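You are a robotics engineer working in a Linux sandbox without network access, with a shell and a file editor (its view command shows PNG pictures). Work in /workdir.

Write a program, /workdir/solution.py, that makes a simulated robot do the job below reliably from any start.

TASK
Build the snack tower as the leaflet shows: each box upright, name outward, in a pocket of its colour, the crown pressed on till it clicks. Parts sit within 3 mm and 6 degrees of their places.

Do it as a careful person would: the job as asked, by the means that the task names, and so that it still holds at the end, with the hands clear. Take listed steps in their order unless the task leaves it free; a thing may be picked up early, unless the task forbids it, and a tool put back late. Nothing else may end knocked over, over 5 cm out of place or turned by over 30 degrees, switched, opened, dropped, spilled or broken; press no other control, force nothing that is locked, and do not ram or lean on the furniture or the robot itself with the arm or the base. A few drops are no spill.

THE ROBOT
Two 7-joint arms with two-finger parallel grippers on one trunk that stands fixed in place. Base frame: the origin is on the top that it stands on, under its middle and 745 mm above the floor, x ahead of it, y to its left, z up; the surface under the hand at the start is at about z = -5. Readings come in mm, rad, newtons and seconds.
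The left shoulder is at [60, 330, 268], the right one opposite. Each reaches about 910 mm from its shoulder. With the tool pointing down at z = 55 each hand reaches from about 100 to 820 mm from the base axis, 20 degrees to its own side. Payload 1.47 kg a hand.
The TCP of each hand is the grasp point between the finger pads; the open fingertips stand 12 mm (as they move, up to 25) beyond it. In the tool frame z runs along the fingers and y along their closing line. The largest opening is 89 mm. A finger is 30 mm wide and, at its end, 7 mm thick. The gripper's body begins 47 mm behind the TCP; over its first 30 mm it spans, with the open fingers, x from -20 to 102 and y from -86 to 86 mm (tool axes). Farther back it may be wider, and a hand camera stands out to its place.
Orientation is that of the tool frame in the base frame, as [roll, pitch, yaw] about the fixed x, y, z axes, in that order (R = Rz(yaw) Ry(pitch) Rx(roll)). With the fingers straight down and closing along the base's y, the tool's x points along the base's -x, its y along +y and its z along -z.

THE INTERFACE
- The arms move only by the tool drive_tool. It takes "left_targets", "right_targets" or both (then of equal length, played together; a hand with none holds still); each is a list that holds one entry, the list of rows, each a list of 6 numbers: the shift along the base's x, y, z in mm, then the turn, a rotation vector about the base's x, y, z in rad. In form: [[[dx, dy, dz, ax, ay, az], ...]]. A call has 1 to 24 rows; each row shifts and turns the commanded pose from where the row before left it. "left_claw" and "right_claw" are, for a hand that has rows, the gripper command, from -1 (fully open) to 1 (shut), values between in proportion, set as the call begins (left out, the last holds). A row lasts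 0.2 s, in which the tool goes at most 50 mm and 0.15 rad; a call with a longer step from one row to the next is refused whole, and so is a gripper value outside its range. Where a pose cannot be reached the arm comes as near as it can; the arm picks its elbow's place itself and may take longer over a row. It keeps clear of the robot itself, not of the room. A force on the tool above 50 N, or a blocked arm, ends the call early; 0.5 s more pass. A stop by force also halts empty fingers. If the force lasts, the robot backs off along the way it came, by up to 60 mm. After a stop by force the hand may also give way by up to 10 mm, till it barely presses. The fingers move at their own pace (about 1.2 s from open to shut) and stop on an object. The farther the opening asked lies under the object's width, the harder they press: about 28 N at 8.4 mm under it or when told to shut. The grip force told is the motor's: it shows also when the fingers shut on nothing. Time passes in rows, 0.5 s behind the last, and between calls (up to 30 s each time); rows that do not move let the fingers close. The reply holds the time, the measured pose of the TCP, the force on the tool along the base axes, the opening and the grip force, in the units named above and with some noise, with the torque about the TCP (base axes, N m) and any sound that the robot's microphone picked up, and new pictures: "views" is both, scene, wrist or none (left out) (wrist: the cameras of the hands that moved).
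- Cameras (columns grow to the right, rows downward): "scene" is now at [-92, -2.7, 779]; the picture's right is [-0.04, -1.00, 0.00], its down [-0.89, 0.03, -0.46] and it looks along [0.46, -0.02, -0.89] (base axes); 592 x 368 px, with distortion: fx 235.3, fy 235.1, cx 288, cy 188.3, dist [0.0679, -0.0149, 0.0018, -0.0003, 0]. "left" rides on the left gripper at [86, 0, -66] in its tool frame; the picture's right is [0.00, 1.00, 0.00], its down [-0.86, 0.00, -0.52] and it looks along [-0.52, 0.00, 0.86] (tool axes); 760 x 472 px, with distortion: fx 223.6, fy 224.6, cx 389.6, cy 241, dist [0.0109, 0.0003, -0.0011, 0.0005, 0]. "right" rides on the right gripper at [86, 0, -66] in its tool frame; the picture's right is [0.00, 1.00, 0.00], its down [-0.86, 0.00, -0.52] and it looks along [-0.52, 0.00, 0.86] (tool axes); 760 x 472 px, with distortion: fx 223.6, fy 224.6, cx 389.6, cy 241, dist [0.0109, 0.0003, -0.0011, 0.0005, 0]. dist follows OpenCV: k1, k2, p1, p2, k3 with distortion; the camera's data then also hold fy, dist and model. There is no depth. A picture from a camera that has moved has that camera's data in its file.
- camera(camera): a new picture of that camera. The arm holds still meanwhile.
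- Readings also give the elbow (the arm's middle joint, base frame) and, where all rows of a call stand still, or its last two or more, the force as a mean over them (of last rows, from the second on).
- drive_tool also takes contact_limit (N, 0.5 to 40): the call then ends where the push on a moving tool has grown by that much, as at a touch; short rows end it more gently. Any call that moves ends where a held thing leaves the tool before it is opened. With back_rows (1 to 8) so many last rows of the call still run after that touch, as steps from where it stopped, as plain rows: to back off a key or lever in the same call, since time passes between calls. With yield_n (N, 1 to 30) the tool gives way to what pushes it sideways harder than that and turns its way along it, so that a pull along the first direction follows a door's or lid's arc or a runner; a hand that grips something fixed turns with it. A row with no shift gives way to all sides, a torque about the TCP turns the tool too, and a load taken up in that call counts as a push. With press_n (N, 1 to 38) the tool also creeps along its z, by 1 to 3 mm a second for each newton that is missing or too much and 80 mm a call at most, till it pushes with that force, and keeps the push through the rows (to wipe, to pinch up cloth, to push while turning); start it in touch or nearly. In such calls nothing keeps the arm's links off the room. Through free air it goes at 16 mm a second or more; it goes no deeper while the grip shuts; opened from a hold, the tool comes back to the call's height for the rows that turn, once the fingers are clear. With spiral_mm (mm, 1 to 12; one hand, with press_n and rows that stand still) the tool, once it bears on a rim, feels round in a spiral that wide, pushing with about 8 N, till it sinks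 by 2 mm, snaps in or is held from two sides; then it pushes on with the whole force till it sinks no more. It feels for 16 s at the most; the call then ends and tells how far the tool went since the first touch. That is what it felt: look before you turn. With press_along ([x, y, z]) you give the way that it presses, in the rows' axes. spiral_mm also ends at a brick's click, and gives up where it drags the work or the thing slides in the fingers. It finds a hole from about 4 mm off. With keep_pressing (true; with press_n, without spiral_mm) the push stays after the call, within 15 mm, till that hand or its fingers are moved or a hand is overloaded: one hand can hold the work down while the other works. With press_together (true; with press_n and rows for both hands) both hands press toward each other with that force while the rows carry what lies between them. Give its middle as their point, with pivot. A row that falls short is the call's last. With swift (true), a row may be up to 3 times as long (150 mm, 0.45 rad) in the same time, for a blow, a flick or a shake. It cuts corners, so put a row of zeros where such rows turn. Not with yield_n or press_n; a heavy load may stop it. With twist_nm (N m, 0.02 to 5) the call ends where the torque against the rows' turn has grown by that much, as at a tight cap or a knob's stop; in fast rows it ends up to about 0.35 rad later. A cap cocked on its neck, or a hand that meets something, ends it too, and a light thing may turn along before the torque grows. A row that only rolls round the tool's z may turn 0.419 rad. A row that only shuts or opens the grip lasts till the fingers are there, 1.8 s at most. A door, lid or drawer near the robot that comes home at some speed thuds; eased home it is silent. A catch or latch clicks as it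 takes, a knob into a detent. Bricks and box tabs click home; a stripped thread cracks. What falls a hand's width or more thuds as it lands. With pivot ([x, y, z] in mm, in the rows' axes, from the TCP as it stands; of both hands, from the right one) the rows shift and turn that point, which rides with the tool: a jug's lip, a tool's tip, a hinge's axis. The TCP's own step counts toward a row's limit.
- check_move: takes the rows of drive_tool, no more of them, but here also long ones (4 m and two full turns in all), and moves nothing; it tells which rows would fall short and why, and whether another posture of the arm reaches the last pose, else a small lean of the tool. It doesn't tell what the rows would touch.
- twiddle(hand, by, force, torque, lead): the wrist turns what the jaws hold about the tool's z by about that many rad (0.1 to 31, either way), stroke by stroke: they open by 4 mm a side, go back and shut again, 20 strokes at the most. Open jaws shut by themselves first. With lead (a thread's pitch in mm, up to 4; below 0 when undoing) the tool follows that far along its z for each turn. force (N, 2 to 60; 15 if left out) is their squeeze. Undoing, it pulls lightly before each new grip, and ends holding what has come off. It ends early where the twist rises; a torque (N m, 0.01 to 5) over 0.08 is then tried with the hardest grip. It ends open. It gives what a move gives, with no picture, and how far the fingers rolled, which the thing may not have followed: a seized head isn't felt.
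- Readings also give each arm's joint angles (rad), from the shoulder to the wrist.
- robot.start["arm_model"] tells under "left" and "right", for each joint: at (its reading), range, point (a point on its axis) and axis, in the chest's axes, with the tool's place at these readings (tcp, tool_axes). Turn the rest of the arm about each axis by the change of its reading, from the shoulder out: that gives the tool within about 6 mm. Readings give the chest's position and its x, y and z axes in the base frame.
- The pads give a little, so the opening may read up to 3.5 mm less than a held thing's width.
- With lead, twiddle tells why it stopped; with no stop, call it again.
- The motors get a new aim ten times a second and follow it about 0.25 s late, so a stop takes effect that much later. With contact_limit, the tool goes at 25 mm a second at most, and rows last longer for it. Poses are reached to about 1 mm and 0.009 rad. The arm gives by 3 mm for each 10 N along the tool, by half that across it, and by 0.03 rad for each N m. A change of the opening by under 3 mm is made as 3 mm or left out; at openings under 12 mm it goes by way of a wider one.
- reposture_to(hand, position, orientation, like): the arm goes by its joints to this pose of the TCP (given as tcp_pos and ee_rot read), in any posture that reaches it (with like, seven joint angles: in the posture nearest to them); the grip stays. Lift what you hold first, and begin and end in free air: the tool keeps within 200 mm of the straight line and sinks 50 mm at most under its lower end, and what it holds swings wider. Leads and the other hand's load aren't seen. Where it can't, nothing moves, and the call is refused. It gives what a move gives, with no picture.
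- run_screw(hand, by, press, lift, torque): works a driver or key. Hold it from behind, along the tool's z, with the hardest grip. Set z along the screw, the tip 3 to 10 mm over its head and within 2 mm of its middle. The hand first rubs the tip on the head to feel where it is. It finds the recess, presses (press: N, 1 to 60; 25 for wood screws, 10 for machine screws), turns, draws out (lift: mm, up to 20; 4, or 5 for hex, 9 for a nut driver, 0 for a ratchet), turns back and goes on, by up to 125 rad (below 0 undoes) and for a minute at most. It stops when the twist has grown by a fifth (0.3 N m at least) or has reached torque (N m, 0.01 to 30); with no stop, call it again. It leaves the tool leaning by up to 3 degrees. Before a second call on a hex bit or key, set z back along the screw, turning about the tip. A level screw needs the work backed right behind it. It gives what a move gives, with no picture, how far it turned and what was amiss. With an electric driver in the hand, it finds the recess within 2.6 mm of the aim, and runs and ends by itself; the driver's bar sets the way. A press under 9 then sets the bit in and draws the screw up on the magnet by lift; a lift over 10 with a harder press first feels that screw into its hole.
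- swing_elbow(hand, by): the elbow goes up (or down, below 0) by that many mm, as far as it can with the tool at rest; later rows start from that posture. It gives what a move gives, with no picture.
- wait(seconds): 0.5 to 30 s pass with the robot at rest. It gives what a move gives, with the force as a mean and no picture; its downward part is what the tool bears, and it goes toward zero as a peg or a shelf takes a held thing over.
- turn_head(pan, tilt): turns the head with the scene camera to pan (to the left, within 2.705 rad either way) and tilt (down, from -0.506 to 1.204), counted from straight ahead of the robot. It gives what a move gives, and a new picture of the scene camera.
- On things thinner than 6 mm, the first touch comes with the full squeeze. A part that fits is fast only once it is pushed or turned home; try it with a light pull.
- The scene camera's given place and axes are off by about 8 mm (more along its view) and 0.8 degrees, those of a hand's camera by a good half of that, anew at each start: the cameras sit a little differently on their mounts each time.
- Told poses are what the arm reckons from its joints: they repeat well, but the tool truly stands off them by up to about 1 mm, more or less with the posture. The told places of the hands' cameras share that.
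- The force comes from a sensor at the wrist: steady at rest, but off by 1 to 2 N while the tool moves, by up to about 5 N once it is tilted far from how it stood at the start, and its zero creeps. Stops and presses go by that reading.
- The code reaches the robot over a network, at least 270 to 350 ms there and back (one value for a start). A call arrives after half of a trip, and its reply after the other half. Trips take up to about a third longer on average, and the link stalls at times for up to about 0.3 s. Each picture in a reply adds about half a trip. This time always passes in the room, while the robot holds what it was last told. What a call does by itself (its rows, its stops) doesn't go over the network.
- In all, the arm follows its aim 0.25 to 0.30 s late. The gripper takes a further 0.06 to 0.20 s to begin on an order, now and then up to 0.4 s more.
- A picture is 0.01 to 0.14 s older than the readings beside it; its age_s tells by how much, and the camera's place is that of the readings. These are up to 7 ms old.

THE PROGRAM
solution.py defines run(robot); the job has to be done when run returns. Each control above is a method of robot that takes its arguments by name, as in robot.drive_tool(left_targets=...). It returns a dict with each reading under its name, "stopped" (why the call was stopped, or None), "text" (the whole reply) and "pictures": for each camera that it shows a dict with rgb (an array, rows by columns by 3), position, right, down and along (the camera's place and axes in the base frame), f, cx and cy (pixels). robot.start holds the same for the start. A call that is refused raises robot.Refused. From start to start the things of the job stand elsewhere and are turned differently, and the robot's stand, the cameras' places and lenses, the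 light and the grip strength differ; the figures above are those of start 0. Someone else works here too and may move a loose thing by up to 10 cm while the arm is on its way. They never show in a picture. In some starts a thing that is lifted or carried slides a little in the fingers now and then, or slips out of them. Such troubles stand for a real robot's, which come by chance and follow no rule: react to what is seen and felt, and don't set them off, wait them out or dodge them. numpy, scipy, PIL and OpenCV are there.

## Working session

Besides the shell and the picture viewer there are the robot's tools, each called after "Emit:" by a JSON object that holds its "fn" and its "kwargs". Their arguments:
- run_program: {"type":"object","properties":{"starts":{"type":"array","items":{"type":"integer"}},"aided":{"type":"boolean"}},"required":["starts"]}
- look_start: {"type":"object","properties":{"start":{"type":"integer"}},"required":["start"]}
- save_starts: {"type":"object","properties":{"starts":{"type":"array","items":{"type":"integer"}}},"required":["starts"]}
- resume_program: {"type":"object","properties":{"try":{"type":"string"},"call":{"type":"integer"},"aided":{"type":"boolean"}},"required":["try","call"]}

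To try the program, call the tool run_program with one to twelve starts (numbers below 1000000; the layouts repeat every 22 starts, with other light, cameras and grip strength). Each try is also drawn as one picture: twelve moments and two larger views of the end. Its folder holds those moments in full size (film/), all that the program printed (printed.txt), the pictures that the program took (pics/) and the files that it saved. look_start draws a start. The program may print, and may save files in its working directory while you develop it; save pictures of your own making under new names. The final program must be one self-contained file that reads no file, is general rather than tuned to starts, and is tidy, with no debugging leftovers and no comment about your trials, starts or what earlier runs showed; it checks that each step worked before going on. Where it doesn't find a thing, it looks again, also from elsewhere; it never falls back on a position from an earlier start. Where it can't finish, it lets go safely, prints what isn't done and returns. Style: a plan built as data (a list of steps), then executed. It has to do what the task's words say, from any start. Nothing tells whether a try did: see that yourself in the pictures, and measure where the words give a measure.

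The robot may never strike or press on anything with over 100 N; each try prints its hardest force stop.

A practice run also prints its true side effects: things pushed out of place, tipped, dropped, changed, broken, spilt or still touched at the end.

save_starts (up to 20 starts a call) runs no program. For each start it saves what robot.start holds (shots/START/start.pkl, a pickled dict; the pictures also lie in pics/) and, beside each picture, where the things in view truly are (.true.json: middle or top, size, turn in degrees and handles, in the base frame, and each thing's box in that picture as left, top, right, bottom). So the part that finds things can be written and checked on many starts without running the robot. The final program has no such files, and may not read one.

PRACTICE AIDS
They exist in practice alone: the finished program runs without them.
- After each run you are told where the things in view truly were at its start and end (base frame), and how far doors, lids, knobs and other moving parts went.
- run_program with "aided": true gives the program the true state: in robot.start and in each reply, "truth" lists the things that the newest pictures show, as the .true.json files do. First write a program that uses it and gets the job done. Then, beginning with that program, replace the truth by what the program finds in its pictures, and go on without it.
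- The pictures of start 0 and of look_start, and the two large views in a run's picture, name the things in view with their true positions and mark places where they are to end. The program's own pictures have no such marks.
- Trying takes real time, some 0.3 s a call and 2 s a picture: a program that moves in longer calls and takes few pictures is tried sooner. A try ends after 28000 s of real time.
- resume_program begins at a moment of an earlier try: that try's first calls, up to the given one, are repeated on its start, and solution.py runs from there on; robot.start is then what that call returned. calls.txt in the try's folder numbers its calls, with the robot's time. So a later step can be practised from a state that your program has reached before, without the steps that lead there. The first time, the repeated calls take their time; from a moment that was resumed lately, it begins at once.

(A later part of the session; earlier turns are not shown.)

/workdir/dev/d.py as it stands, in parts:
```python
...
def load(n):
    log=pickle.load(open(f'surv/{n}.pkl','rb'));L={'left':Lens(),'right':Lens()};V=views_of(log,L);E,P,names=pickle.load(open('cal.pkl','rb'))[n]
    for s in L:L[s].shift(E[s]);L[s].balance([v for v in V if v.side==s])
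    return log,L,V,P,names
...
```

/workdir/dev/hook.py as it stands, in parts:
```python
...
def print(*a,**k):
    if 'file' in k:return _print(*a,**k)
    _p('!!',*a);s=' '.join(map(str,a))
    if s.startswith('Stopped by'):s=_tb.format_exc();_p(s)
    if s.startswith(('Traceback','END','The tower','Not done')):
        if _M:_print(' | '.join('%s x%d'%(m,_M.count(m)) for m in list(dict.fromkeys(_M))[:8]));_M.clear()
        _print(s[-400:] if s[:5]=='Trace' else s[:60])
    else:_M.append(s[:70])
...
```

Emit:
{"fn": "run_program", "kwargs": {"starts": [200,201,202,203,204,205,206,207,208,209,210,211], "aided": false}}

```text
start 200: the program ran to its end; ended at 1294 s after 594 calls; force stops 0; side effects: none; picture: runs/038_start200/film.png
truly, at the start (base frame, mm): tower base middle [390.0, -300.0, 6.0], turned 108.0 degrees; tower drum middle [352.0, 26.0, 39.0], turned -148.0 degrees; upper tier middle [504.0, -502.0, 32.0], turned -109.0 degrees; wafer snack box middle [310.0, -139.0, 28.0], turned -44.0 degrees; cracker snack box middle [184.0, -266.0, 28.0], turned 57.0 degrees; wafer snack box middle [497.0, -137.0, 28.0], turned -12.0 degrees; cracker snack box middle [187.0, -170.0, 28.0], turned -164.0 degrees; wafer snack box middle [274.0, -83.0, 28.0], turned 108.0 degrees; cracker snack box middle [513.0, -28.0, 28.0], turned 68.0 degrees; wafer snack box middle [559.0, -247.0, 28.0], turned 51.0 degrees; cracker snack box middle [123.0, 2.0, 28.0], turned -18.0 degrees; coconut snack box middle [200.0, -35.0, 22.0], turned 146.0 degrees; coconut snack box middle [522.0, 51.0, 22.0], turned 144.0 degrees; coconut snack box middle [364.0, -99.0, 22.0], turned -128.0 degrees; coconut snack box middle [549.0, -164.0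, 22.0], turned -81.0 degrees; large ribbon hoop middle [157.0, -530.0, 10.0], turned 125.0 degrees
truly, at the end (base frame, mm): tower base middle [390.0, -300.0, 6.0], turned 108.0 degrees; tower drum middle [390.0, -299.0, 53.0], turned -162.0 degrees; upper tier middle [390.0, -299.0, 125.0], turned 19.0 degrees; wafer snack box middle [368.0, -236.0, 42.0], turned -162.0 degrees; cracker snack box middle [329.0, -269.0, 42.0], turned -116.0 degrees; wafer snack box middle [325.0, -320.0, 42.0], turned -72.0 degrees; cracker snack box middle [420.0, -238.0, 42.0], turned 153.0 degrees; wafer snack box middle [411.0, -365.0, 42.0], turned 18.0 degrees; cracker snack box middle [359.0, -361.0, 42.0], turned -27.0 degrees; wafer snack box middle [454.0, -279.0, 42.0], turned 108.0 degrees; cracker snack box middle [451.0, -331.0, 42.0], turned 63.0 degrees; coconut snack box middle [355.0, -311.0, 120.0], turned -71.0 degrees; coconut snack box middle [402.0, -333.0, 120.0], turned 19.0 degrees; coconut snack box middle [425.0, -287.0, 120.0], turned 109.0 degrees; coconut snack box middle [379.0, -264.0, 120.0], turned -161.0 degrees; large ribbon hoop middle [386.0, -301.0, 40.0], turned -72.0 degrees
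fit small hoop: the small hoop stands otherwise than it did
fit crown: the crown slipped out of the hand
fit crown: the crown slipped out of the hand
The tower is built.

start 201: the program ran to its end; ended at 1205 s after 555 calls; force stops 0; side effects: none; picture: runs/038_start201/film.png
truly, at the start (base frame, mm): tower base middle [273.0, -114.0, 15.0], turned -100.0 degrees; tower drum middle [448.0, -119.0, 47.0], turned -143.0 degrees; upper tier middle [486.0, -310.0, 41.0], turned -90.0 degrees; wafer snack box middle [346.0, 82.0, 37.0], turned -92.0 degrees; cracker snack box middle [236.0, 95.0, 37.0], turned 113.0 degrees; wafer snack box middle [277.0, 162.0, 37.0], turned -61.0 degrees; cracker snack box middle [492.0, 213.0, 37.0], turned 101.0 degrees; wafer snack box middle [345.0, 169.0, 37.0], turned -45.0 degrees; cracker snack box middle [294.0, 34.0, 37.0], turned -31.0 degrees; wafer snack box middle [411.0, -194.0, 37.0], turned -90.0 degrees; cracker snack box middle [479.0, -5.0, 37.0], turned 58.0 degrees; coconut snack box middle [315.0, 263.0, 31.0], turned -154.0 degrees; coconut snack box middle [179.0, 131.0, 31.0], turned 164.0 degrees; coconut snack box middle [242.0, 263.0, 31.0], turned 30.0 degrees; coconut snack box middle [431.0, 197.0, 31.0], turned -99.0 degrees; large ribbon hoop middle [260.0, -328.0, 19.0], turned -93.0 degrees
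truly, at the end (base frame, mm): tower base middle [273.0, -114.0, 15.0], turned -100.0 degrees; tower drum middle [273.0, -114.0, 61.0], turned 80.0 degrees; upper tier middle [273.0, -114.0, 134.0], turned -100.0 degrees; wafer snack box middle [261.0, -182.0, 51.0], turned -10.0 degrees; cracker snack box middle [311.0, -170.0, 51.0], turned 35.0 degrees; wafer snack box middle [340.0, -126.0, 51.0], turned 80.0 degrees; cracker snack box middle [217.0, -153.0, 51.0], turned -55.0 degrees; wafer snack box middle [206.0, -102.0, 51.0], turned -100.0 degrees; cracker snack box middle [329.0, -74.0, 51.0], turned 125.0 degrees; wafer snack box middle [284.0, -47.0, 51.0], turned 171.0 degrees; cracker snack box middle [233.0, -59.0, 51.0], turned -145.0 degrees; coconut snack box middle [280.0, -79.0, 129.0], turned 170.0 degrees; coconut snack box middle [237.0, -108.0, 129.0], turned -100.0 degrees; coconut snack box middle [267.0, -150.0, 129.0], turned -10.0 degrees; coconut snack box middle [310.0, -122.0, 129.0], turned 80.0 degrees; large ribbon hoop middle [267.0, -113.0, 49.0], turned -100.0 degrees
The tower is built.

start 202: the program ran to its end; ended at 1533 s after 707 calls; force stops 0; side effects: none; picture: runs/038_start202/film.png
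truly, at the start (base frame, mm): tower base middle [304.0, -349.0, 11.0], turned -92.0 degrees; tower drum middle [480.0, -218.0, 44.0], turned -1.0 degrees; upper tier middle [541.0, -512.0, 37.0], turned -84.0 degrees; wafer snack box middle [464.0, -374.0, 33.0], turned 6.0 degrees; cracker snack box middle [117.0, -107.0, 33.0], turned 71.0 degrees; wafer snack box middle [483.0, -37.0, 33.0], turned 9.0 degrees; cracker snack box middle [181.0, -156.0, 33.0], turned 0.0 degrees; wafer snack box middle [519.0, -340.0, 33.0], turned 111.0 degrees; cracker snack box middle [126.0, -215.0, 33.0], turned 65.0 degrees; wafer snack box middle [68.0, -58.0, 33.0], turned 109.0 degrees; cracker snack box middle [251.0, -224.0, 33.0], turned -171.0 degrees; coconut snack box middle [445.0, -136.0, 27.0], turned -69.0 degrees; coconut snack box middle [34.0, -236.0, 27.0], turned 40.0 degrees; coconut snack box middle [386.0, -221.0, 27.0], turned -16.0 degrees; coconut snack box middle [323.0, -18.0, 27.0], turned -147.0 degrees; large ribbon hoop middle [281.0, -554.0, 15.0], turned -94.0 degrees
truly, at the end (base frame, mm): tower base middle [304.0, -350.0, 11.0], turned -92.0 degrees; tower drum middle [304.0, -349.0, 58.0], turned 88.0 degrees; upper tier middle [304.0, -349.0, 130.0], turned 87.0 degrees; wafer snack box middle [302.0, -417.0, 47.0], turned -2.0 degrees; cracker snack box middle [351.0, -400.0, 47.0], turned 43.0 degrees; wafer snack box middle [372.0, -352.0, 47.0], turned 88.0 degrees; cracker snack box middle [353.0, -303.0, 47.0], turned 133.0 degrees; wafer snack box middle [236.0, -347.0, 47.0], turned -92.0 degrees; cracker snack box middle [254.0, -395.0, 47.0], turned -46.0 degrees; wafer snack box middle [307.0, -282.0, 47.0], turned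 178.0 degrees; cracker snack box middle [258.0, -300.0, 47.0], turned -137.0 degrees; coconut snack box middle [307.0, -313.0, 125.0], turned 177.0 degrees; coconut snack box middle [267.0, -347.0, 125.0], turned -93.0 degrees; coconut snack box middle [341.0, -351.0, 125.0], turned 87.0 degrees; coconut snack box middle [303.0, -386.0, 125.0], turned -3.0 degrees; large ribbon hoop middle [305.0, -356.0, 45.0], turned -2.0 degrees
fit yellow box: the yellow box does not go down
fit purple box: the purple box slipped out of the hand
fit purple box: right hand would fall short: row 2, 3, 4, 5 (row 2: the arm would meet the robot's body; short by 18.0 mm and 0.052 rad; no clear posture reaches the last pose from here)
fit small hoop: the small hoop stands otherwise than it did
fit topper: the topper slipped out of the hand
The tower is built.

start 203: the program ran to its end; ended at 1076 s after 524 calls; force stops 0; side effects: none; picture: runs/038_start203/film.png
truly, at the start (base frame, mm): tower base middle [326.0, -403.0, 13.0], turned 5.0 degrees; tower drum middle [466.0, -353.0, 45.0], turned 178.0 degrees; upper tier middle [541.0, -558.0, 38.0], turned -84.0 degrees; cracker snack box middle [544.0, -44.0, 35.0], turned -35.0 degrees; wafer snack box middle [532.0, -290.0, 35.0], turned -31.0 degrees; cracker snack box middle [154.0, -67.0, 35.0], turned 129.0 degrees; wafer snack box middle [332.0, -87.0, 35.0], turned 76.0 degrees; cracker snack box middle [168.0, -244.0, 35.0], turned 127.0 degrees; wafer snack box middle [274.0, -80.0, 35.0], turned 26.0 degrees; cracker snack box middle [471.0, -193.0, 35.0], turned 15.0 degrees; coconut snack box middle [285.0, -256.0, 28.0], turned 114.0 degrees; coconut snack box middle [382.0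, -203.0, 28.0], turned 46.0 degrees; coconut snack box middle [471.0, -258.0, 28.0], turned 97.0 degrees; coconut snack box middle [112.0, -169.0, 28.0], turned -45.0 degrees; large ribbon hoop middle [314.0, -610.0, 16.0], turned -82.0 degrees; small ribbon hoop middle [526.0, -707.0, 12.0], turned -78.0 degrees
truly, at the end (base frame, mm): tower base middle [326.0, -403.0, 13.0], turned 5.0 degrees; tower drum middle [326.0, -403.0, 59.0], turned 5.0 degrees; upper tier middle [327.0, -403.0, 131.0], turned 96.0 degrees; wafer snack box middle [258.0, -409.0, 49.0], turned -85.0 degrees; cracker snack box middle [379.0, -446.0, 49.0], turned 50.0 degrees; wafer snack box middle [393.0, -397.0, 49.0], turned 95.0 degrees; cracker snack box middle [273.0, -360.0, 49.0], turned -130.0 degrees; wafer snack box middle [320.0, -336.0, 49.0], turned -175.0 degrees; cracker snack box middle [283.0, -456.0, 49.0], turned -39.0 degrees; wafer snack box middle [333.0, -471.0, 49.0], turned 5.0 degrees; cracker snack box middle [370.0, -351.0, 49.0], turned 141.0 degrees; coconut snack box middle [363.0, -400.0, 126.0], turned 96.0 degrees; coconut snack box middle [331.0, -439.0, 126.0], turned 6.0 degrees; coconut snack box middle [324.0, -367.0, 126.0], turned -174.0 degrees; coconut snack box middle [290.0, -407.0, 126.0], turned -84.0 degrees; large ribbon hoop middle [322.0, -406.0, 46.0], turned -83.0 degrees
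fit small hoop: the small hoop stands otherwise than it did
The tower is built.

start 204: the program ran to its end; ended at 909 s after 409 calls; force stops 0; side effects: none; picture: runs/038_start204/film.png
truly, at the start (base frame, mm): tower base middle [326.0, -225.0, 11.0], turned -85.0 degrees; tower drum middle [426.0, -63.0, 44.0], turned 81.0 degrees; upper tier middle [383.0, -398.0, 37.0], turned -175.0 degrees; wafer snack box middle [189.0, -174.0, 33.0], turned 164.0 degrees; cracker snack box middle [474.0, 122.0, 33.0], turned 84.0 degrees; wafer snack box middle [181.0, -232.0, 33.0], turned 16.0 degrees; cracker snack box middle [490.0, -300.0, 33.0], turned 59.0 degrees; wafer snack box middle [113.0, -175.0, 33.0], turned 45.0 degrees; cracker snack box middle [342.0, -73.0, 33.0], turned 26.0 degrees; wafer snack box middle [250.0, -49.0, 33.0], turned 36.0 degrees; cracker snack box middle [472.0, -217.0, 33.0], turned 27.0 degrees; coconut snack box middle [110.0, -16.0, 27.0], turned 167.0 degrees; coconut snack box middle [206.0, 72.0, 27.0], turned 48.0 degrees; coconut snack box middle [367.0, 118.0, 27.0], turned -179.0 degrees; coconut snack box middle [333.0, 2.0, 27.0], turned -134.0 degrees; large ribbon hoop middle [212.0, -446.0, 15.0], turned 3.0 degrees
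truly, at the end (base frame, mm): tower base middle [326.0, -225.0, 11.0], turned -85.0 degrees; tower drum middle [326.0, -224.0, 58.0], turned 4.0 degrees; upper tier middle [383.0, -398.0, 37.0], turned -175.0 degrees; wafer snack box middle [394.0, -219.0, 47.0], turned 95.0 degrees; cracker snack box middle [274.0, -181.0, 47.0], turned -130.0 degrees; wafer snack box middle [259.0, -230.0, 47.0], turned -85.0 degrees; cracker snack box middle [378.0, -269.0, 47.0], turned 50.0 degrees; wafer snack box middle [321.0, -158.0, 48.0], turned -175.0 degrees; cracker snack box middle [283.0, -276.0, 47.0], turned -40.0 degrees; wafer snack box middle [332.0, -293.0, 47.0], turned 5.0 degrees; cracker snack box middle [370.0, -173.0, 47.0], turned 140.0 degrees; coconut snack box middle [110.0, -16.0, 27.0], turned 167.0 degrees; coconut snack box middle [206.0, 72.0, 27.0], turned 48.0 degrees; coconut snack box middle [367.0, 118.0, 27.0], turned -179.0 degrees; coconut snack box middle [333.0, 2.0, 27.0], turned -134.0 degrees; large ribbon hoop middle [344.0, -230.0, 85.0], turned -88.0 degrees
fit green box: the green box slipped out of the hand
fit large hoop: the large hoop does not go down
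fit large hoop: there is no place to put the large hoop down
fit large hoop: there is no place to put the large hoop down
fit large hoop: there is no place to put the large hoop down
fit large hoop: there is no place to put the large hoop down
fit large hoop: there is no place to put the large hoop down
fit large hoop: there is no place to put the large hoop down
fit large hoop: there is no place to put the large hoop down
fit large hoop: there is no place to put the large hoop down
fit large hoop: there is no place to put the large hoop down
fit large hoop: there is no place to put the large hoop down
fit large hoop: there is no place to put the large hoop down
fit large hoop: there is no place to put the large hoop down
fit large hoop: there is no place to put the large hoop down
fit large hoop: there is no place to put the large hoop down
fit large hoop: there is no place to put the large hoop down
fit large hoop: there is no place to put the large hoop down
fit large hoop: there is no place to put the large hoop down
fit large hoop: there is no place to put the large hoop down
fit large hoop: there is no place to put the large hoop down
Not done: fit large hoop, centre large hoop, fit tier, fit purple box, inspect tier, fit small hoop, centre small hoop, fit crown, press crown, fit topper, centre topper, inspect crown

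start 205: the program ran to its end; ended at 1170 s after 552 calls; force stops 0; side effects: none; picture: runs/038_start205/film.png
truly, at the start (base frame, mm): tower base middle [225.0, -392.0, 10.0], turned -102.0 degrees; tower drum middle [404.0, -271.0, 43.0], turned -134.0 degrees; upper tier middle [387.0, -548.0, 36.0], turned -108.0 degrees; wafer snack box middle [41.0, -250.0, 32.0], turned -172.0 degrees; cracker snack box middle [497.0, -58.0, 32.0], turned 51.0 degrees; wafer snack box middle [440.0, -161.0, 32.0], turned -116.0 degrees; cracker snack box middle [403.0, -355.0, 32.0], turned 83.0 degrees; wafer snack box middle [402.0, -437.0, 32.0], turned 43.0 degrees; cracker snack box middle [505.0, -125.0, 32.0], turned 86.0 degrees; wafer snack box middle [254.0, -74.0, 32.0], turned 170.0 degrees; cracker snack box middle [124.0, -235.0, 32.0], turned -60.0 degrees; coconut snack box middle [306.0, -270.0, 26.0], turned 173.0 degrees; coconut snack box middle [234.0, -228.0, 26.0], turned -103.0 degrees; coconut snack box middle [270.0, -126.0, 26.0], turned -131.0 degrees; coconut snack box middle [172.0, -102.0, 26.0], turned 82.0 degrees; large ribbon hoop middle [92.0, -612.0, 14.0], turned -111.0 degrees
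truly, at the end (base frame, mm): tower base middle [267.0, -408.0, 10.0], turned -102.0 degrees; tower drum middle [267.0, -408.0, 57.0], turned -12.0 degrees; upper tier middle [267.0, -408.0, 129.0], turned 166.0 degrees; wafer snack box middle [201.0, -393.0, 46.0], turned -102.0 degrees; cracker snack box middle [304.0, -465.0, 46.0], turned 33.0 degrees; wafer snack box middle [281.0, -341.0, 46.0], turned 168.0 degrees; cracker snack box middle [324.0, -371.0, 46.0], turned 123.0 degrees; wafer snack box middle [334.0, -422.0, 46.0], turned 78.0 degrees; cracker snack box middle [210.0, -445.0, 46.0], turned -58.0 degrees; wafer snack box middle [253.0, -474.0, 46.0], turned -12.0 degrees; cracker snack box middle [230.0, -350.0, 46.0], turned -147.0 degrees; coconut snack box middle [276.0, -372.0, 124.0], turned 166.0 degrees; coconut snack box middle [232.0, -398.0, 124.0], turned -104.0 degrees; coconut snack box middle [303.0, -416.0, 124.0], turned 76.0 degrees; coconut snack box middle [259.0, -443.0, 124.0], turned -14.0 degrees; large ribbon hoop middle [266.0, -414.0, 44.0], turned -12.0 degrees
fit crown: a part is no longer where it was
The tower is built.

start 206: the program ran to its end; ended at 1200 s after 558 calls; force stops 0; side effects: none; picture: runs/038_start206/film.png
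truly, at the start (base frame, mm): tower base middle [273.0, -227.0, 6.0], turned -102.0 degrees; tower drum middle [421.0, 80.0, 39.0], turned 52.0 degrees; upper tier middle [430.0, -446.0, 32.0], turned -99.0 degrees; wafer snack box middle [142.0, -58.0, 29.0], turned 124.0 degrees; cracker snack box middle [495.0, 105.0, 29.0], turned -106.0 degrees; wafer snack box middle [153.0, -128.0, 29.0], turned 107.0 degrees; cracker snack box middle [125.0, 14.0, 29.0], turned -173.0 degrees; wafer snack box middle [431.0, -312.0, 29.0], turned -148.0 degrees; cracker snack box middle [412.0, -201.0, 29.0], turned 60.0 degrees; wafer snack box middle [423.0, -33.0, 29.0], turned 53.0 degrees; cracker snack box middle [220.0, -77.0, 29.0], turned 37.0 degrees; coconut snack box middle [265.0, 9.0, 22.0], turned 67.0 degrees; coconut snack box middle [219.0, 42.0, 22.0], turned 55.0 degrees; coconut snack box middle [416.0, -108.0, 22.0], turned 43.0 degrees; coconut snack box middle [202.0, 186.0, 22.0], turned -127.0 degrees; large ribbon hoop middle [209.0, -453.0, 10.0], turned -98.0 degrees
truly, at the end (base frame, mm): tower base middle [273.0, -227.0, 6.0], turned -102.0 degrees; tower drum middle [273.0, -227.0, 53.0], turned -13.0 degrees; upper tier middle [273.0, -228.0, 125.0], turned -14.0 degrees; wafer snack box middle [288.0, -162.0, 43.0], turned 167.0 degrees; cracker snack box middle [237.0, -170.0, 43.0], turned -147.0 degrees; wafer snack box middle [207.0, -213.0, 43.0], turned -103.0 degrees; cracker snack box middle [215.0, -263.0, 43.0], turned -58.0 degrees; wafer snack box middle [340.0, -242.0, 43.0], turned 78.0 degrees; cracker snack box middle [310.0, -285.0, 43.0], turned 33.0 degrees; wafer snack box middle [258.0, -294.0, 43.0], turned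 -12.0 degrees; cracker snack box middle [331.0, -191.0, 43.0], turned 122.0 degrees; coconut snack box middle [265.0, -264.0, 120.0], turned -14.0 degrees; coconut snack box middle [309.0, -237.0, 120.0], turned 76.0 degrees; coconut snack box middle [283.0, -192.0, 120.0], turned 166.0 degrees; coconut snack box middle [238.0, -219.0, 120.0], turned -104.0 degrees; large ribbon hoop middle [271.0, -233.0, 40.0], turned -13.0 degrees
The tower is built.

start 207: the program ran to its end; ended at 1238 s after 597 calls; force stops 0; side effects: none; picture: runs/038_start207/film.png
truly, at the start (base frame, mm): tower base middle [267.0, -334.0, 15.0], turned -5.0 degrees; tower drum middle [462.0, -349.0, 48.0], turned -175.0 degrees; upper tier middle [445.0, -539.0, 41.0], turned -94.0 degrees; wafer snack box middle [373.0, -39.0, 38.0], turned 138.0 degrees; cracker snack box middle [465.0, -119.0, 38.0], turned -31.0 degrees; wafer snack box middle [289.0, -34.0, 38.0], turned -9.0 degrees; cracker snack box middle [138.0, 18.0, 38.0], turned 153.0 degrees; wafer snack box middle [261.0, -86.0, 38.0], turned 107.0 degrees; cracker snack box middle [150.0, -157.0, 38.0], turned 55.0 degrees; wafer snack box middle [487.0, -189.0, 38.0], turned 166.0 degrees; cracker snack box middle [458.0, -56.0, 38.0], turned -114.0 degrees; coconut snack box middle [135.0, -222.0, 31.0], turned -125.0 degrees; coconut snack box middle [295.0, 30.0, 31.0], turned 44.0 degrees; coconut snack box middle [68.0, -109.0, 31.0], turned -132.0 degrees; coconut snack box middle [483.0, -266.0, 31.0], turned -6.0 degrees; large ribbon hoop middle [48.0, -520.0, 19.0], turned 179.0 degrees
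truly, at the end (base frame, mm): tower base middle [283.0, -335.0, 15.0], turned -5.0 degrees; tower drum middle [283.0, -335.0, 62.0], turned 85.0 degrees; upper tier middle [283.0, -335.0, 134.0], turned -5.0 degrees; wafer snack box middle [351.0, -341.0, 52.0], turned 84.0 degrees; cracker snack box middle [327.0, -387.0, 52.0], turned 41.0 degrees; wafer snack box middle [277.0, -403.0, 52.0], turned -5.0 degrees; cracker snack box middle [335.0, -292.0, 52.0], turned 130.0 degrees; wafer snack box middle [289.0, -267.0, 52.0], turned 175.0 degrees; cracker snack box middle [231.0, -379.0, 52.0], turned -51.0 degrees; wafer snack box middle [215.0, -329.0, 52.0], turned -95.0 degrees; cracker snack box middle [239.0, -284.0, 52.0], turned -140.0 degrees; coconut snack box middle [247.0, -331.0, 129.0], turned -95.0 degrees; coconut snack box middle [320.0, -338.0, 129.0], turned 85.0 degrees; coconut snack box middle [287.0, -298.0, 129.0], turned 175.0 degrees; coconut snack box middle [280.0, -371.0, 129.0], turned -5.0 degrees; large ribbon hoop middle [282.0, -340.0, 49.0], turned -5.0 degrees
fit large hoop: the large hoop stands otherwise than it did
The tower is built.

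start 208: the program ran to its end; ended at 1135 s after 538 calls; force stops 0; side effects: none; picture: runs/038_start208/film.png
truly, at the start (base frame, mm): tower base middle [232.0, -294.0, 7.0], turned -106.0 degrees; tower drum middle [429.0, -232.0, 40.0], turned -109.0 degrees; upper tier middle [313.0, -536.0, 33.0], turned 75.0 degrees; wafer snack box middle [297.0, -76.0, 30.0], turned 11.0 degrees; cracker snack box middle [238.0, -116.0, 30.0], turned -164.0 degrees; wafer snack box middle [10.0, -236.0, 30.0], turned 85.0 degrees; cracker snack box middle [293.0, -172.0, 30.0], turned -127.0 degrees; wafer snack box middle [156.0, -25.0, 30.0], turned 177.0 degrees; cracker snack box middle [145.0, -91.0, 30.0], turned 50.0 degrees; wafer snack box middle [281.0, 14.0, 30.0], turned 10.0 degrees; cracker snack box middle [409.0, -310.0, 30.0], turned 109.0 degrees; coconut snack box middle [135.0, 64.0, 23.0], turned -131.0 degrees; coconut snack box middle [56.0, -168.0, 23.0], turned -9.0 degrees; coconut snack box middle [353.0, -181.0, 23.0], turned -160.0 degrees; coconut snack box middle [440.0, -130.0, 23.0], turned -44.0 degrees; large ribbon hoop middle [98.0, -497.0, 11.0], turned -104.0 degrees
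truly, at the end (base frame, mm): tower base middle [275.0, -296.0, 7.0], turned -105.0 degrees; tower drum middle [275.0, -296.0, 54.0], turned -15.0 degrees; upper tier middle [275.0, -296.0, 126.0], turned -106.0 degrees; wafer snack box middle [340.0, -314.0, 44.0], turned 75.0 degrees; cracker snack box middle [334.0, -263.0, 44.0], turned 119.0 degrees; wafer snack box middle [256.0, -361.0, 44.0], turned -15.0 degrees; cracker snack box middle [215.0, -331.0, 44.0], turned -60.0 degrees; wafer snack box middle [293.0, -231.0, 44.0], turned 164.0 degrees; cracker snack box middle [241.0, -237.0, 44.0], turned -150.0 degrees; wafer snack box middle [209.0, -278.0, 44.0], turned -106.0 degrees; cracker snack box middle [309.0, -355.0, 44.0], turned 30.0 degrees; coconut snack box middle [310.0, -307.0, 121.0], turned 74.0 degrees; coconut snack box middle [240.0, -285.0, 121.0], turned -106.0 degrees; coconut snack box middle [285.0, -261.0, 121.0], turned 164.0 degrees; coconut snack box middle [265.0, -331.0, 121.0], turned -16.0 degrees; large ribbon hoop middle [273.0, -301.0, 41.0], turned -15.0 degrees
The tower is built.

start 209: the program ran to its end; ended at 1244 s after 568 calls; force stops 0; side effects: none; picture: runs/038_start209/film.png
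truly, at the start (base frame, mm): tower base middle [334.0, -9.0, 14.0], turned -79.0 degrees; tower drum middle [274.0, 124.0, 46.0], turned 104.0 degrees; upper tier middle [525.0, -149.0, 39.0], turned -76.0 degrees; wafer snack box middle [300.0, 213.0, 36.0], turned -39.0 degrees; cracker snack box middle [66.0, 110.0, 36.0], turned 37.0 degrees; wafer snack box middle [345.0, 351.0, 36.0], turned -156.0 degrees; cracker snack box middle [203.0, -95.0, 36.0], turned 101.0 degrees; wafer snack box middle [515.0, 29.0, 36.0], turned 69.0 degrees; cracker snack box middle [161.0, 10.0, 36.0], turned -88.0 degrees; wafer snack box middle [303.0, 283.0, 36.0], turned 35.0 degrees; cracker snack box middle [382.0, 443.0, 36.0], turned 123.0 degrees; coconut snack box middle [225.0, 241.0, 29.0], turned 16.0 degrees; coconut snack box middle [365.0, 139.0, 29.0], turned -65.0 degrees; coconut snack box middle [228.0, 369.0, 29.0], turned 34.0 degrees; coconut snack box middle [249.0, 193.0, 29.0], turned 115.0 degrees; large ribbon hoop middle [337.0, -221.0, 17.0], turned -83.0 degrees
truly, at the end (base frame, mm): tower base middle [335.0, -9.0, 14.0], turned -79.0 degrees; tower drum middle [335.0, -10.0, 60.0], turned 100.0 degrees; upper tier middle [335.0, -10.0, 132.0], turned -170.0 degrees; wafer snack box middle [348.0, -76.0, 50.0], turned 11.0 degrees; cracker snack box middle [373.0, 46.0, 50.0], turned 145.0 degrees; wafer snack box middle [322.0, 57.0, 50.0], turned -169.0 degrees; cracker snack box middle [391.0, -48.0, 50.0], turned 56.0 degrees; wafer snack box middle [402.0, 3.0, 50.0], turned 101.0 degrees; cracker snack box middle [297.0, -65.0, 50.0], turned -34.0 degrees; wafer snack box middle [268.0, -22.0, 50.0], turned -79.0 degrees; cracker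 snack box middle [279.0, 29.0, 50.0], turned -124.0 degrees; coconut snack box middle [371.0, -4.0, 127.0], turned 100.0 degrees; coconut snack box middle [299.0, -17.0, 127.0], turned -80.0 degrees; coconut snack box middle [329.0, 26.0, 127.0], turned -170.0 degrees; coconut snack box middle [342.0, -46.0, 127.0], turned 10.0 degrees; large ribbon hoop middle [330.0, -9.0, 47.0], turned -79.0 degrees
The tower is built.

start 210: the program ran to its end; ended at 1202 s after 551 calls; force stops 0; side effects: none; picture: runs/038_start210/film.png
truly, at the start (base frame, mm): tower base middle [296.0, -307.0, 13.0], turned -87.0 degrees; tower drum middle [484.0, -147.0, 46.0], turned -22.0 degrees; upper tier middle [506.0, -460.0, 39.0], turned -88.0 degrees; wafer snack box middle [458.0, -337.0, 35.0], turned -178.0 degrees; cracker snack box middle [168.0, -172.0, 35.0], turned -2.0 degrees; wafer snack box middle [146.0, -245.0, 35.0], turned 11.0 degrees; cracker snack box middle [432.0, 102.0, 35.0], turned 173.0 degrees; wafer snack box middle [256.0, -56.0, 35.0], turned -13.0 degrees; cracker snack box middle [513.0, -288.0, 35.0], turned -115.0 degrees; wafer snack box middle [357.0, -62.0, 35.0], turned 99.0 degrees; cracker snack box middle [95.0, -36.0, 35.0], turned -138.0 degrees; coconut snack box middle [291.0, 22.0, 29.0], turned -146.0 degrees; coconut snack box middle [95.0, -198.0, 29.0], turned 116.0 degrees; coconut snack box middle [360.0, -133.0, 29.0], turned 104.0 degrees; coconut snack box middle [301.0, -130.0, 29.0], turned 177.0 degrees; large ribbon hoop middle [286.0, -516.0, 17.0], turned 87.0 degrees
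truly, at the end (base frame, mm): tower base middle [297.0, -307.0, 13.0], turned -87.0 degrees; upper tier middle [297.0, -307.0, 132.0], turned -179.0 degrees; wafer snack box middle [300.0, -374.0, 49.0], turned 3.0 degrees; cracker snack box middle [246.0, -262.0, 49.0], turned -132.0 degrees; wafer snack box middle [228.0, -311.0, 49.0], turned -87.0 degrees; cracker snack box middle [341.0, -257.0, 49.0], turned 138.0 degrees; wafer snack box middle [365.0, -303.0, 49.0], turned 93.0 degrees; cracker snack box middle [348.0, -352.0, 49.0], turned 48.0 degrees; wafer snack box middle [293.0, -240.0, 49.0], turned -177.0 degrees; cracker snack box middle [251.0, -358.0, 49.0], turned -42.0 degrees; coconut snack box middle [334.0, -307.0, 127.0], turned 91.0 degrees; coconut snack box middle [260.0, -309.0, 127.0], turned -89.0 degrees; coconut snack box middle [296.0, -271.0, 127.0], turned -179.0 degrees; coconut snack box middle [298.0, -344.0, 127.0], turned 1.0 degrees; large ribbon hoop middle [296.0, -301.0, 47.0], turned -177.0 degrees; small ribbon hoop middle [297.0, -302.0, 125.0], turned -177.0 degrees
The tower is built.

start 211: the program ran to its end; ended at 1292 s after 597 calls; force stops 0; side effects: none; picture: runs/038_start211/film.png
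truly, at the start (base frame, mm): tower base middle [342.0, -83.0, 12.0], turned -92.0 degrees; tower drum middle [423.0, 197.0, 44.0], turned -21.0 degrees; upper tier middle [475.0, -290.0, 37.0], turned -89.0 degrees; wafer snack box middle [534.0, -88.0, 34.0], turned -72.0 degrees; cracker snack box middle [314.0, 208.0, 34.0], turned -10.0 degrees; wafer snack box middle [210.0, -28.0, 34.0], turned 65.0 degrees; cracker snack box middle [526.0, 108.0, 34.0], turned -176.0 degrees; wafer snack box middle [96.0, 128.0, 34.0], turned 170.0 degrees; cracker snack box middle [260.0, 105.0, 34.0], turned -160.0 degrees; wafer snack box middle [344.0, 93.0, 34.0], turned 25.0 degrees; cracker snack box middle [195.0, 151.0, 34.0], turned -79.0 degrees; coconut snack box middle [233.0, 212.0, 27.0], turned -17.0 degrees; coconut snack box middle [402.0, 88.0, 27.0], turned 117.0 degrees; coconut snack box middle [439.0, 271.0, 27.0], turned -70.0 degrees; coconut snack box middle [551.0, 247.0, 27.0], turned 114.0 degrees; large ribbon hoop middle [248.0, -325.0, 15.0], turned -79.0 degrees
truly, at the end (base frame, mm): tower base middle [343.0, -83.0, 12.0], turned -92.0 degrees; tower drum middle [343.0, -83.0, 58.0], turned 88.0 degrees; upper tier middle [343.0, -83.0, 130.0], turned 177.0 degrees; wafer snack box middle [345.0, -14.0, 48.0], turned 178.0 degrees; cracker snack box middle [390.0, -132.0, 48.0], turned 43.0 degrees; wafer snack box middle [274.0, -81.0, 48.0], turned -92.0 degrees; cracker snack box middle [296.0, -34.0, 48.0], turned -137.0 degrees; wafer snack box middle [341.0, -151.0, 48.0], turned -2.0 degrees; cracker snack box middle [293.0, -129.0, 48.0], turned -46.0 degrees; wafer snack box middle [410.0, -85.0, 48.0], turned 88.0 degrees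; cracker snack box middle [393.0, -36.0, 48.0], turned 133.0 degrees; coconut snack box middle [341.0, -120.0, 125.0], turned -3.0 degrees; coconut snack box middle [380.0, -86.0, 125.0], turned 87.0 degrees; coconut snack box middle [346.0, -47.0, 125.0], turned 177.0 degrees; coconut snack box middle [306.0, -81.0, 125.0], turned -93.0 degrees; large ribbon hoop middle [337.0, -82.0, 45.0], turned -92.0 degrees
fit yellow box: the yellow box slipped out of the hand
The tower is built.
```

```bash
cd /workdir; ls runs/038_start204/pics | grep png | tail -32 | tr '\n' ' '; ls runs/038_start204/pics | tail -3; cat runs/038_start204/pics/$(ls runs/038_start204/pics | grep json | tail -1); cd dev; python3 - <<'E'
import glob,cv2,json,numpy as np
F=sorted(glob.glob('/workdir/runs/038_start204/pics/*.png'))[-30:]
for f in F:
    try:j=json.load(open(f[:-4]+'.json'));print(f[-14:],np.round(j['position'],1),np.round(j['along'],3))
    except Exception as e:print(f,e)
E
```

```text
339_left.png 345_left.png 347_left.png 353_left.png 359_right.png 361_right.png 363_right.png 368_right.png 370_right.png 376_right.png 378_right.png 382_right.png 384_right.png 388_right.png 391_right.png 395_right.png 397_right.png 401_right.png 403_right.png 407_right.png 409_right.png 413_right.png 415_right.png 420_right.png 422_right.png 426_right.png 428_right.png 432_right.png 436_right.png 440_right.png 444_right.png 448_right.png 444_right.png
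448_right.json
448_right.png
{"position": [330.8, -201.3, 99.3], "right": [0.263, -0.9464, -0.188], "down": [0.0388, -0.1843, 0.9821], "along": [-0.9641, -0.2657, -0.0117], "f": 223.6, "cx": 389.6, "cy": 241.0, "fy": 224.6, "dist": [0.0109, 0.0003, -0.0011, 0.0005, 0], "model": "radial", "age_s": 0.045}s/347_left.png [ 330.2 -114.5  171.9] [-0.331 -0.398 -0.855]
s/353_left.png [ 331.2 -114.5  264.2] [-0.334 -0.395 -0.856]
/359_right.png [ 459.8 -211.1  237.3] [-0.514 -0.053 -0.856]
/361_right.png [ 249.8 -116.1  237.7] [ 0.302 -0.42  -0.856]
/363_right.png [ 271.4 -346.2  237.7] [ 0.213  0.471 -0.856]
/368_right.png [ 214.1 -452.3  218.5] [ 0.028 -0.518 -0.855]
/370_right.png [ 212.5 -452.6  139.3] [ 0.037 -0.517 -0.855]
/376_right.png [ 316.3 -226.3  249. ] [-0.516 -0.041 -0.855]
/378_right.png [ 312.3 -223.1  204.1] [-0.485 -0.06  -0.872]
/382_right.png [ 311.6 -223.8  185.5] [-0.479 -0.051 -0.876]
/384_right.png [ 311.6 -223.9  204.2] [-0.486 -0.052 -0.873]
/388_right.png [ 317.  -222.3  178.5] [-0.542 -0.06  -0.838]
/391_right.png [ 317.3 -222.7  197.2] [-0.553 -0.064 -0.831]
/395_right.png [ 323.6 -220.2  171.3] [-0.609 -0.083 -0.789]
/397_right.png [ 323.6 -220.5  190.2] [-0.614 -0.074 -0.786]
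/401_right.png [ 328.7 -218.3  158.4] [-0.703 -0.098 -0.704]
/403_right.png [ 328.1 -218.5  177.9] [-0.705 -0.097 -0.703]
/407_right.png [ 334.5 -219.1  147.5] [-0.767 -0.104 -0.633]
/409_right.png [ 333.7 -219.3  166.9] [-0.768 -0.104 -0.632]
/413_right.png [ 337.8 -213.9  137.9] [-0.822 -0.123 -0.556]
/415_right.png [ 337.1 -213.7  157.6] [-0.823 -0.128 -0.553]
/420_right.png [ 341.4 -213.6  114.2] [-0.914 -0.158 -0.374]
/422_right.png [ 340.7 -212.9  133.4] [-0.914 -0.165 -0.369]
/426_right.png [ 334.5 -206.1   97.4] [-0.962 -0.2   -0.186]
/428_right.png [ 333.6 -206.4  113. ] [-0.963 -0.2   -0.182]
/432_right.png [ 331.6 -208.4  103.4] [-0.972 -0.213 -0.095]
/436_right.png [ 333.1 -202.6   98.3] [-0.972 -0.233 -0.041]
/440_right.png [ 334.4 -198.    99.2] [-0.961 -0.275 -0.014]
/444_right.png [ 328.8 -197.8   99.3] [-0.962 -0.271 -0.025]
/448_right.png [ 330.8 -201.3   99.3] [-0.964 -0.266 -0.012]
```

```bash
cd /workdir/dev; python3 - <<'E'
import glob,cv2,json,numpy as np
ims=[]
for n in (370,376,378,382,384,388,395,420,448):
    im=cv2.imread(f'/workdir/runs/038_start204/pics/{n}_right.png')[::-1,::-1][20:420,120:640].copy();cv2.putText(im,str(n),(5,20),0,.7,(0,0,255),2);ims.append(im)
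cv2.imwrite('/tmp/a.png',np.vstack([np.hstack(ims[k:k+3]) for k in (0,3,6)]))
E
```

```text
(no output)
```

View /tmp/a.png

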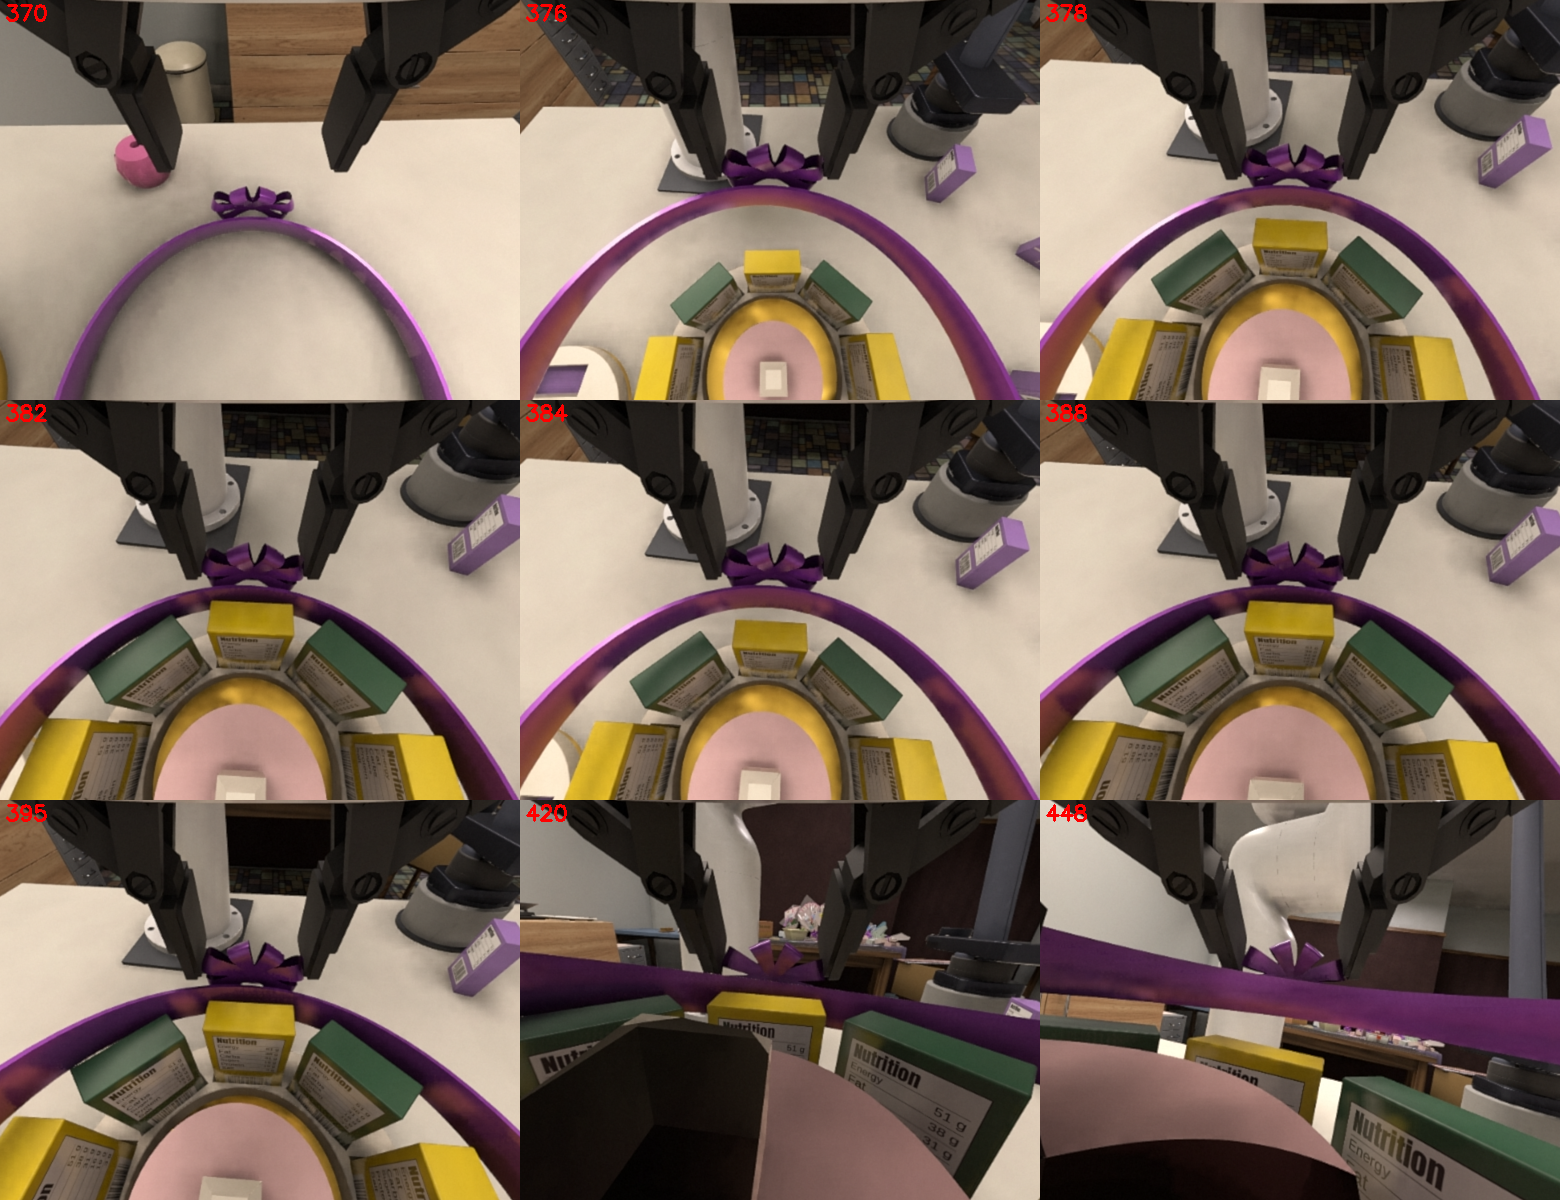

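```bash
cd /workdir; sed -n '368,386p' runs/038_start204/calls.txt | tr '\n' ';'; cat > solution.py <<'E'
import numpy as np
def run(robot):
    def show(tag,r):
        print(tag,r['right_tcp_pos'],r['right_ee_rot'],r['right_finger_gap'],r['right_grasp_force'],r['right_ft_force'],[(t['centre'],t['yaw'],t['tilt'],t['foot_top_z']) for t in r['truth'] if 'large' in t['name']],r.get('stopped'))
    show('s',robot.start)
    for t in robot.start['truth']:
        if 'coconut' not in t['name']:print(t['name'],t['centre'],t['yaw'],t['tilt'],t['foot_top_z'])
    for k in range(10):
        show(k,robot.drive_tool(right_targets=[[[0,0,-1.2,0,0,0]]*2],views='wrist',contact_limit=3))
E
```

```text
368 839.5 s drive_tool;369 840.7 s drive_tool;370 842.5 s drive_tool;371 845.6 s drive_tool;372 847.6 s drive_tool;373 848.7 s drive_tool;374 850.1 s drive_tool;375 851.3 s drive_tool;376 852.9 s drive_tool;377 855.8 s drive_tool;378 857.7 s drive_tool;379 858.9 s drive_tool;380 860.4 s drive_tool;381 861.5 s drive_tool;382 863.0 s drive_tool;383 865.1 s drive_tool;384 866.2 s drive_tool;385 867.4 s drive_tool;386 868.8 s drive_tool;
```

Emit:
{"fn": "resume_program", "kwargs": {"try": "038_start204", "call": 379, "aided": true}}

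```text
start 204: the program ran to its end; ended at 875 s after 10 calls; force stops 0; side effects: tw column is still touched; tw hoop large is still touched; picture: runs/039_start204/film.png
truly, at the start (base frame, mm): tower base middle [326.0, -225.0, 11.0], turned -85.0 degrees; tower drum middle [426.0, -63.0, 44.0], turned 81.0 degrees; upper tier middle [383.0, -398.0, 37.0], turned -175.0 degrees; wafer snack box middle [189.0, -174.0, 33.0], turned 164.0 degrees; cracker snack box middle [474.0, 122.0, 33.0], turned 84.0 degrees; wafer snack box middle [181.0, -232.0, 33.0], turned 16.0 degrees; cracker snack box middle [490.0, -300.0, 33.0], turned 59.0 degrees; wafer snack box middle [113.0, -175.0, 33.0], turned 45.0 degrees; cracker snack box middle [342.0, -73.0, 33.0], turned 26.0 degrees; wafer snack box middle [250.0, -49.0, 33.0], turned 36.0 degrees; cracker snack box middle [472.0, -217.0, 33.0], turned 27.0 degrees; coconut snack box middle [110.0, -16.0, 27.0], turned 167.0 degrees; coconut snack box middle [206.0, 72.0, 27.0], turned 48.0 degrees; coconut snack box middle [367.0, 118.0, 27.0], turned -179.0 degrees; coconut snack box middle [333.0, 2.0, 27.0], turned -134.0 degrees; large ribbon hoop middle [212.0, -446.0, 15.0], turned 3.0 degrees
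truly, at the end (base frame, mm): tower base middle [326.0, -225.0, 11.0], turned -85.0 degrees; tower drum middle [326.0, -225.0, 58.0], turned 4.0 degrees; upper tier middle [383.0, -398.0, 37.0], turned -175.0 degrees; cracker snack box middle [274.0, -181.0, 47.0], turned -130.0 degrees; wafer snack box middle [259.0, -230.0, 47.0], turned -85.0 degrees; cracker snack box middle [378.0, -269.0, 47.0], turned 50.0 degrees; wafer snack box middle [321.0, -157.0, 47.0], turned -175.0 degrees; cracker snack box middle [283.0, -276.0, 47.0], turned -40.0 degrees; wafer snack box middle [332.0, -293.0, 47.0], turned 5.0 degrees; cracker snack box middle [370.0, -173.0, 47.0], turned 140.0 degrees; coconut snack box middle [110.0, -16.0, 27.0], turned 167.0 degrees; coconut snack box middle [206.0, 72.0, 27.0], turned 48.0 degrees; coconut snack box middle [367.0, 118.0, 27.0], turned -179.0 degrees; coconut snack box middle [333.0, 2.0, 27.0], turned -134.0 degrees; large ribbon hoop middle [300.0, -210.0, 108.0], turned -76.0 degrees; small ribbon hoop middle [608.0, -459.0, 10.0], turned -57.0 degrees
68.0, 144.0])] stopped in row 2 (right hand): the force on the tool changed by as much as was asked; the commanded pose now lies on the row's line, as far along as the tool got
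2 [230.5, -231.6, 117.2] [-3.004, 0.829, 0.325] 51.1 25.2 [-1.6, -0.3, 2.8] [([301.0, -210.0, 106.0], -76.0, 10, [68.0, 145.0])] stopped in row 2 (right hand): the force on the tool changed by as much as was asked; the commanded pose now lies on the row's line, as far along as the tool got
3 [230.5, -231.3, 117.1] [-3.004, 0.827, 0.323] 51.1 25.4 [-0.8, -0.1, 0.4] [([301.0, -210.0, 107.0], -76.0, 11, [68.0, 146.0])] stopped in row 2 (right hand): the force on the tool changed by as much as was asked; the commanded pose now lies on the row's line, as far along as the tool got
4 [230.3, -231.5, 117.0] [-2.999, 0.827, 0.327] 51.1 25.0 [-0.3, 0.2, 0.7] [([300.0, -210.0, 107.0], -76.0, 11, [68.0, 146.0])] stopped in row 2 (right hand): the force on the tool changed by as much as was asked; the commanded pose now lies on the row's line, as far along as the tool got
5 [230.9, -231.4, 117.5] [-3.001, 0.831, 0.325] 51.1 25.2 [-1.3, -0.3, 2.6] [([301.0, -210.0, 107.0], -76.0, 11, [68.0, 147.0])] stopped in row 2 (right hand): the force on the tool changed by as much as was asked; the commanded pose now lies on the row's line, as far along as the tool got
6 [230.1, -231.4, 117.3] [-3.006, 0.831, 0.321] 51.1 25.1 [-1.0, -0.1, 0.6] [([300.0, -210.0, 108.0], -76.0, 11, [67.0, 148.0])] stopped in row 2 (right hand): the force on the tool changed by as much as was asked; the commanded pose now lies on the row's line, as far along as the tool got
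7 [230.5, -231.6, 117.4] [-2.998, 0.831, 0.328] 51.1 25.7 [-0.9, 0.2, 1.7] [([300.0, -210.0, 108.0], -76.0, 11, [68.0, 148.0])] stopped in row 2 (right hand): the force on the tool changed by as much as was asked; the commanded pose now lies on the row's line, as far along as the tool got
8 [230.6, -231.3, 117.1] [-3.0, 0.827, 0.326] 51.1 25.6 [-1.0, -0.4, 3.2] [([300.0, -210.0, 108.0], -76.0, 11, [68.0, 148.0])] stopped in row 2 (right hand): the force on the tool changed by as much as was asked; the commanded pose now lies on the row's line, as far along as the tool got
9 [230.4, -231.5, 116.4] [-3.005, 0.825, 0.323] 51.1 24.8 [-1.2, 0.0, 3.3] [([300.0, -210.0, 108.0], -76.0, 12, [67.0, 149.0])] stopped in row 2 (right hand): the force on the tool changed by as much as was asked; the commanded pose now lies on the row's line, as far along as the tool got
```

```bash
cd /workdir; sed -n '322,345p' runs/038_start204/calls.txt | tr '\n' ';'; tail -8 runs/038_start204/calls.txt | tr '\n' ';'; sed -i "s/,r.get('stopped'))/,bool(r.get('stopped')))/" solution.py
```

```text
322 759.7 s check_move;323 760.8 s drive_tool;324 762.7 s drive_tool;325 763.9 s drive_tool;326 766.8 s drive_tool;327 768.5 s drive_tool;328 770.7 s drive_tool;329 774.3 s reposture_to;330 774.6 s check_move;331 775.7 s drive_tool;332 779.3 s drive_tool;333 780.4 s drive_tool;334 781.8 s drive_tool;335 784.8 s drive_tool;336 786.7 s drive_tool;337 787.9 s drive_tool;338 789.3 s drive_tool;339 790.5 s drive_tool;340 792.0 s drive_tool;341 794.9 s drive_tool;342 796.8 s drive_tool;343 798.0 s drive_tool;344 799.3 s drive_tool;345 800.5 s drive_tool;402 888.7 s drive_tool;403 890.2 s drive_tool;404 891.4 s drive_tool;405 894.6 s drive_tool;406 900.5 s drive_tool;407 902.0 s drive_tool;408 903.7 s drive_tool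;409 909.2 s reposture_to;
```

```bash
cd /workdir; cat > solution.py <<'E'
import numpy as np
def run(robot):
    def show(tag,r):
        print(tag,r['right_tcp_pos'],r['right_ee_rot'],r['right_finger_gap'],r['right_grasp_force'],[(t['centre'],t['yaw'],t['tilt'],t['foot_top_z']) for t in r['truth'] if 'large' in t['name']],bool(r.get('stopped')))
    r=robot.drive_tool(right_targets=[[[0]*6]],views='both');show('s',r)
    print([(t['centre'][:2],t['tilt'],t['foot_top_z'][1]) for t in r['truth'] if 'wafer' in t['name'] or 'base' in t['name']])
    for k in range(6):
        show(k,robot.drive_tool(right_targets=[[[0,0,-1.2,0,0,0]]*3],views='wrist',contact_limit=3))
E
```

```text
(no output)
```

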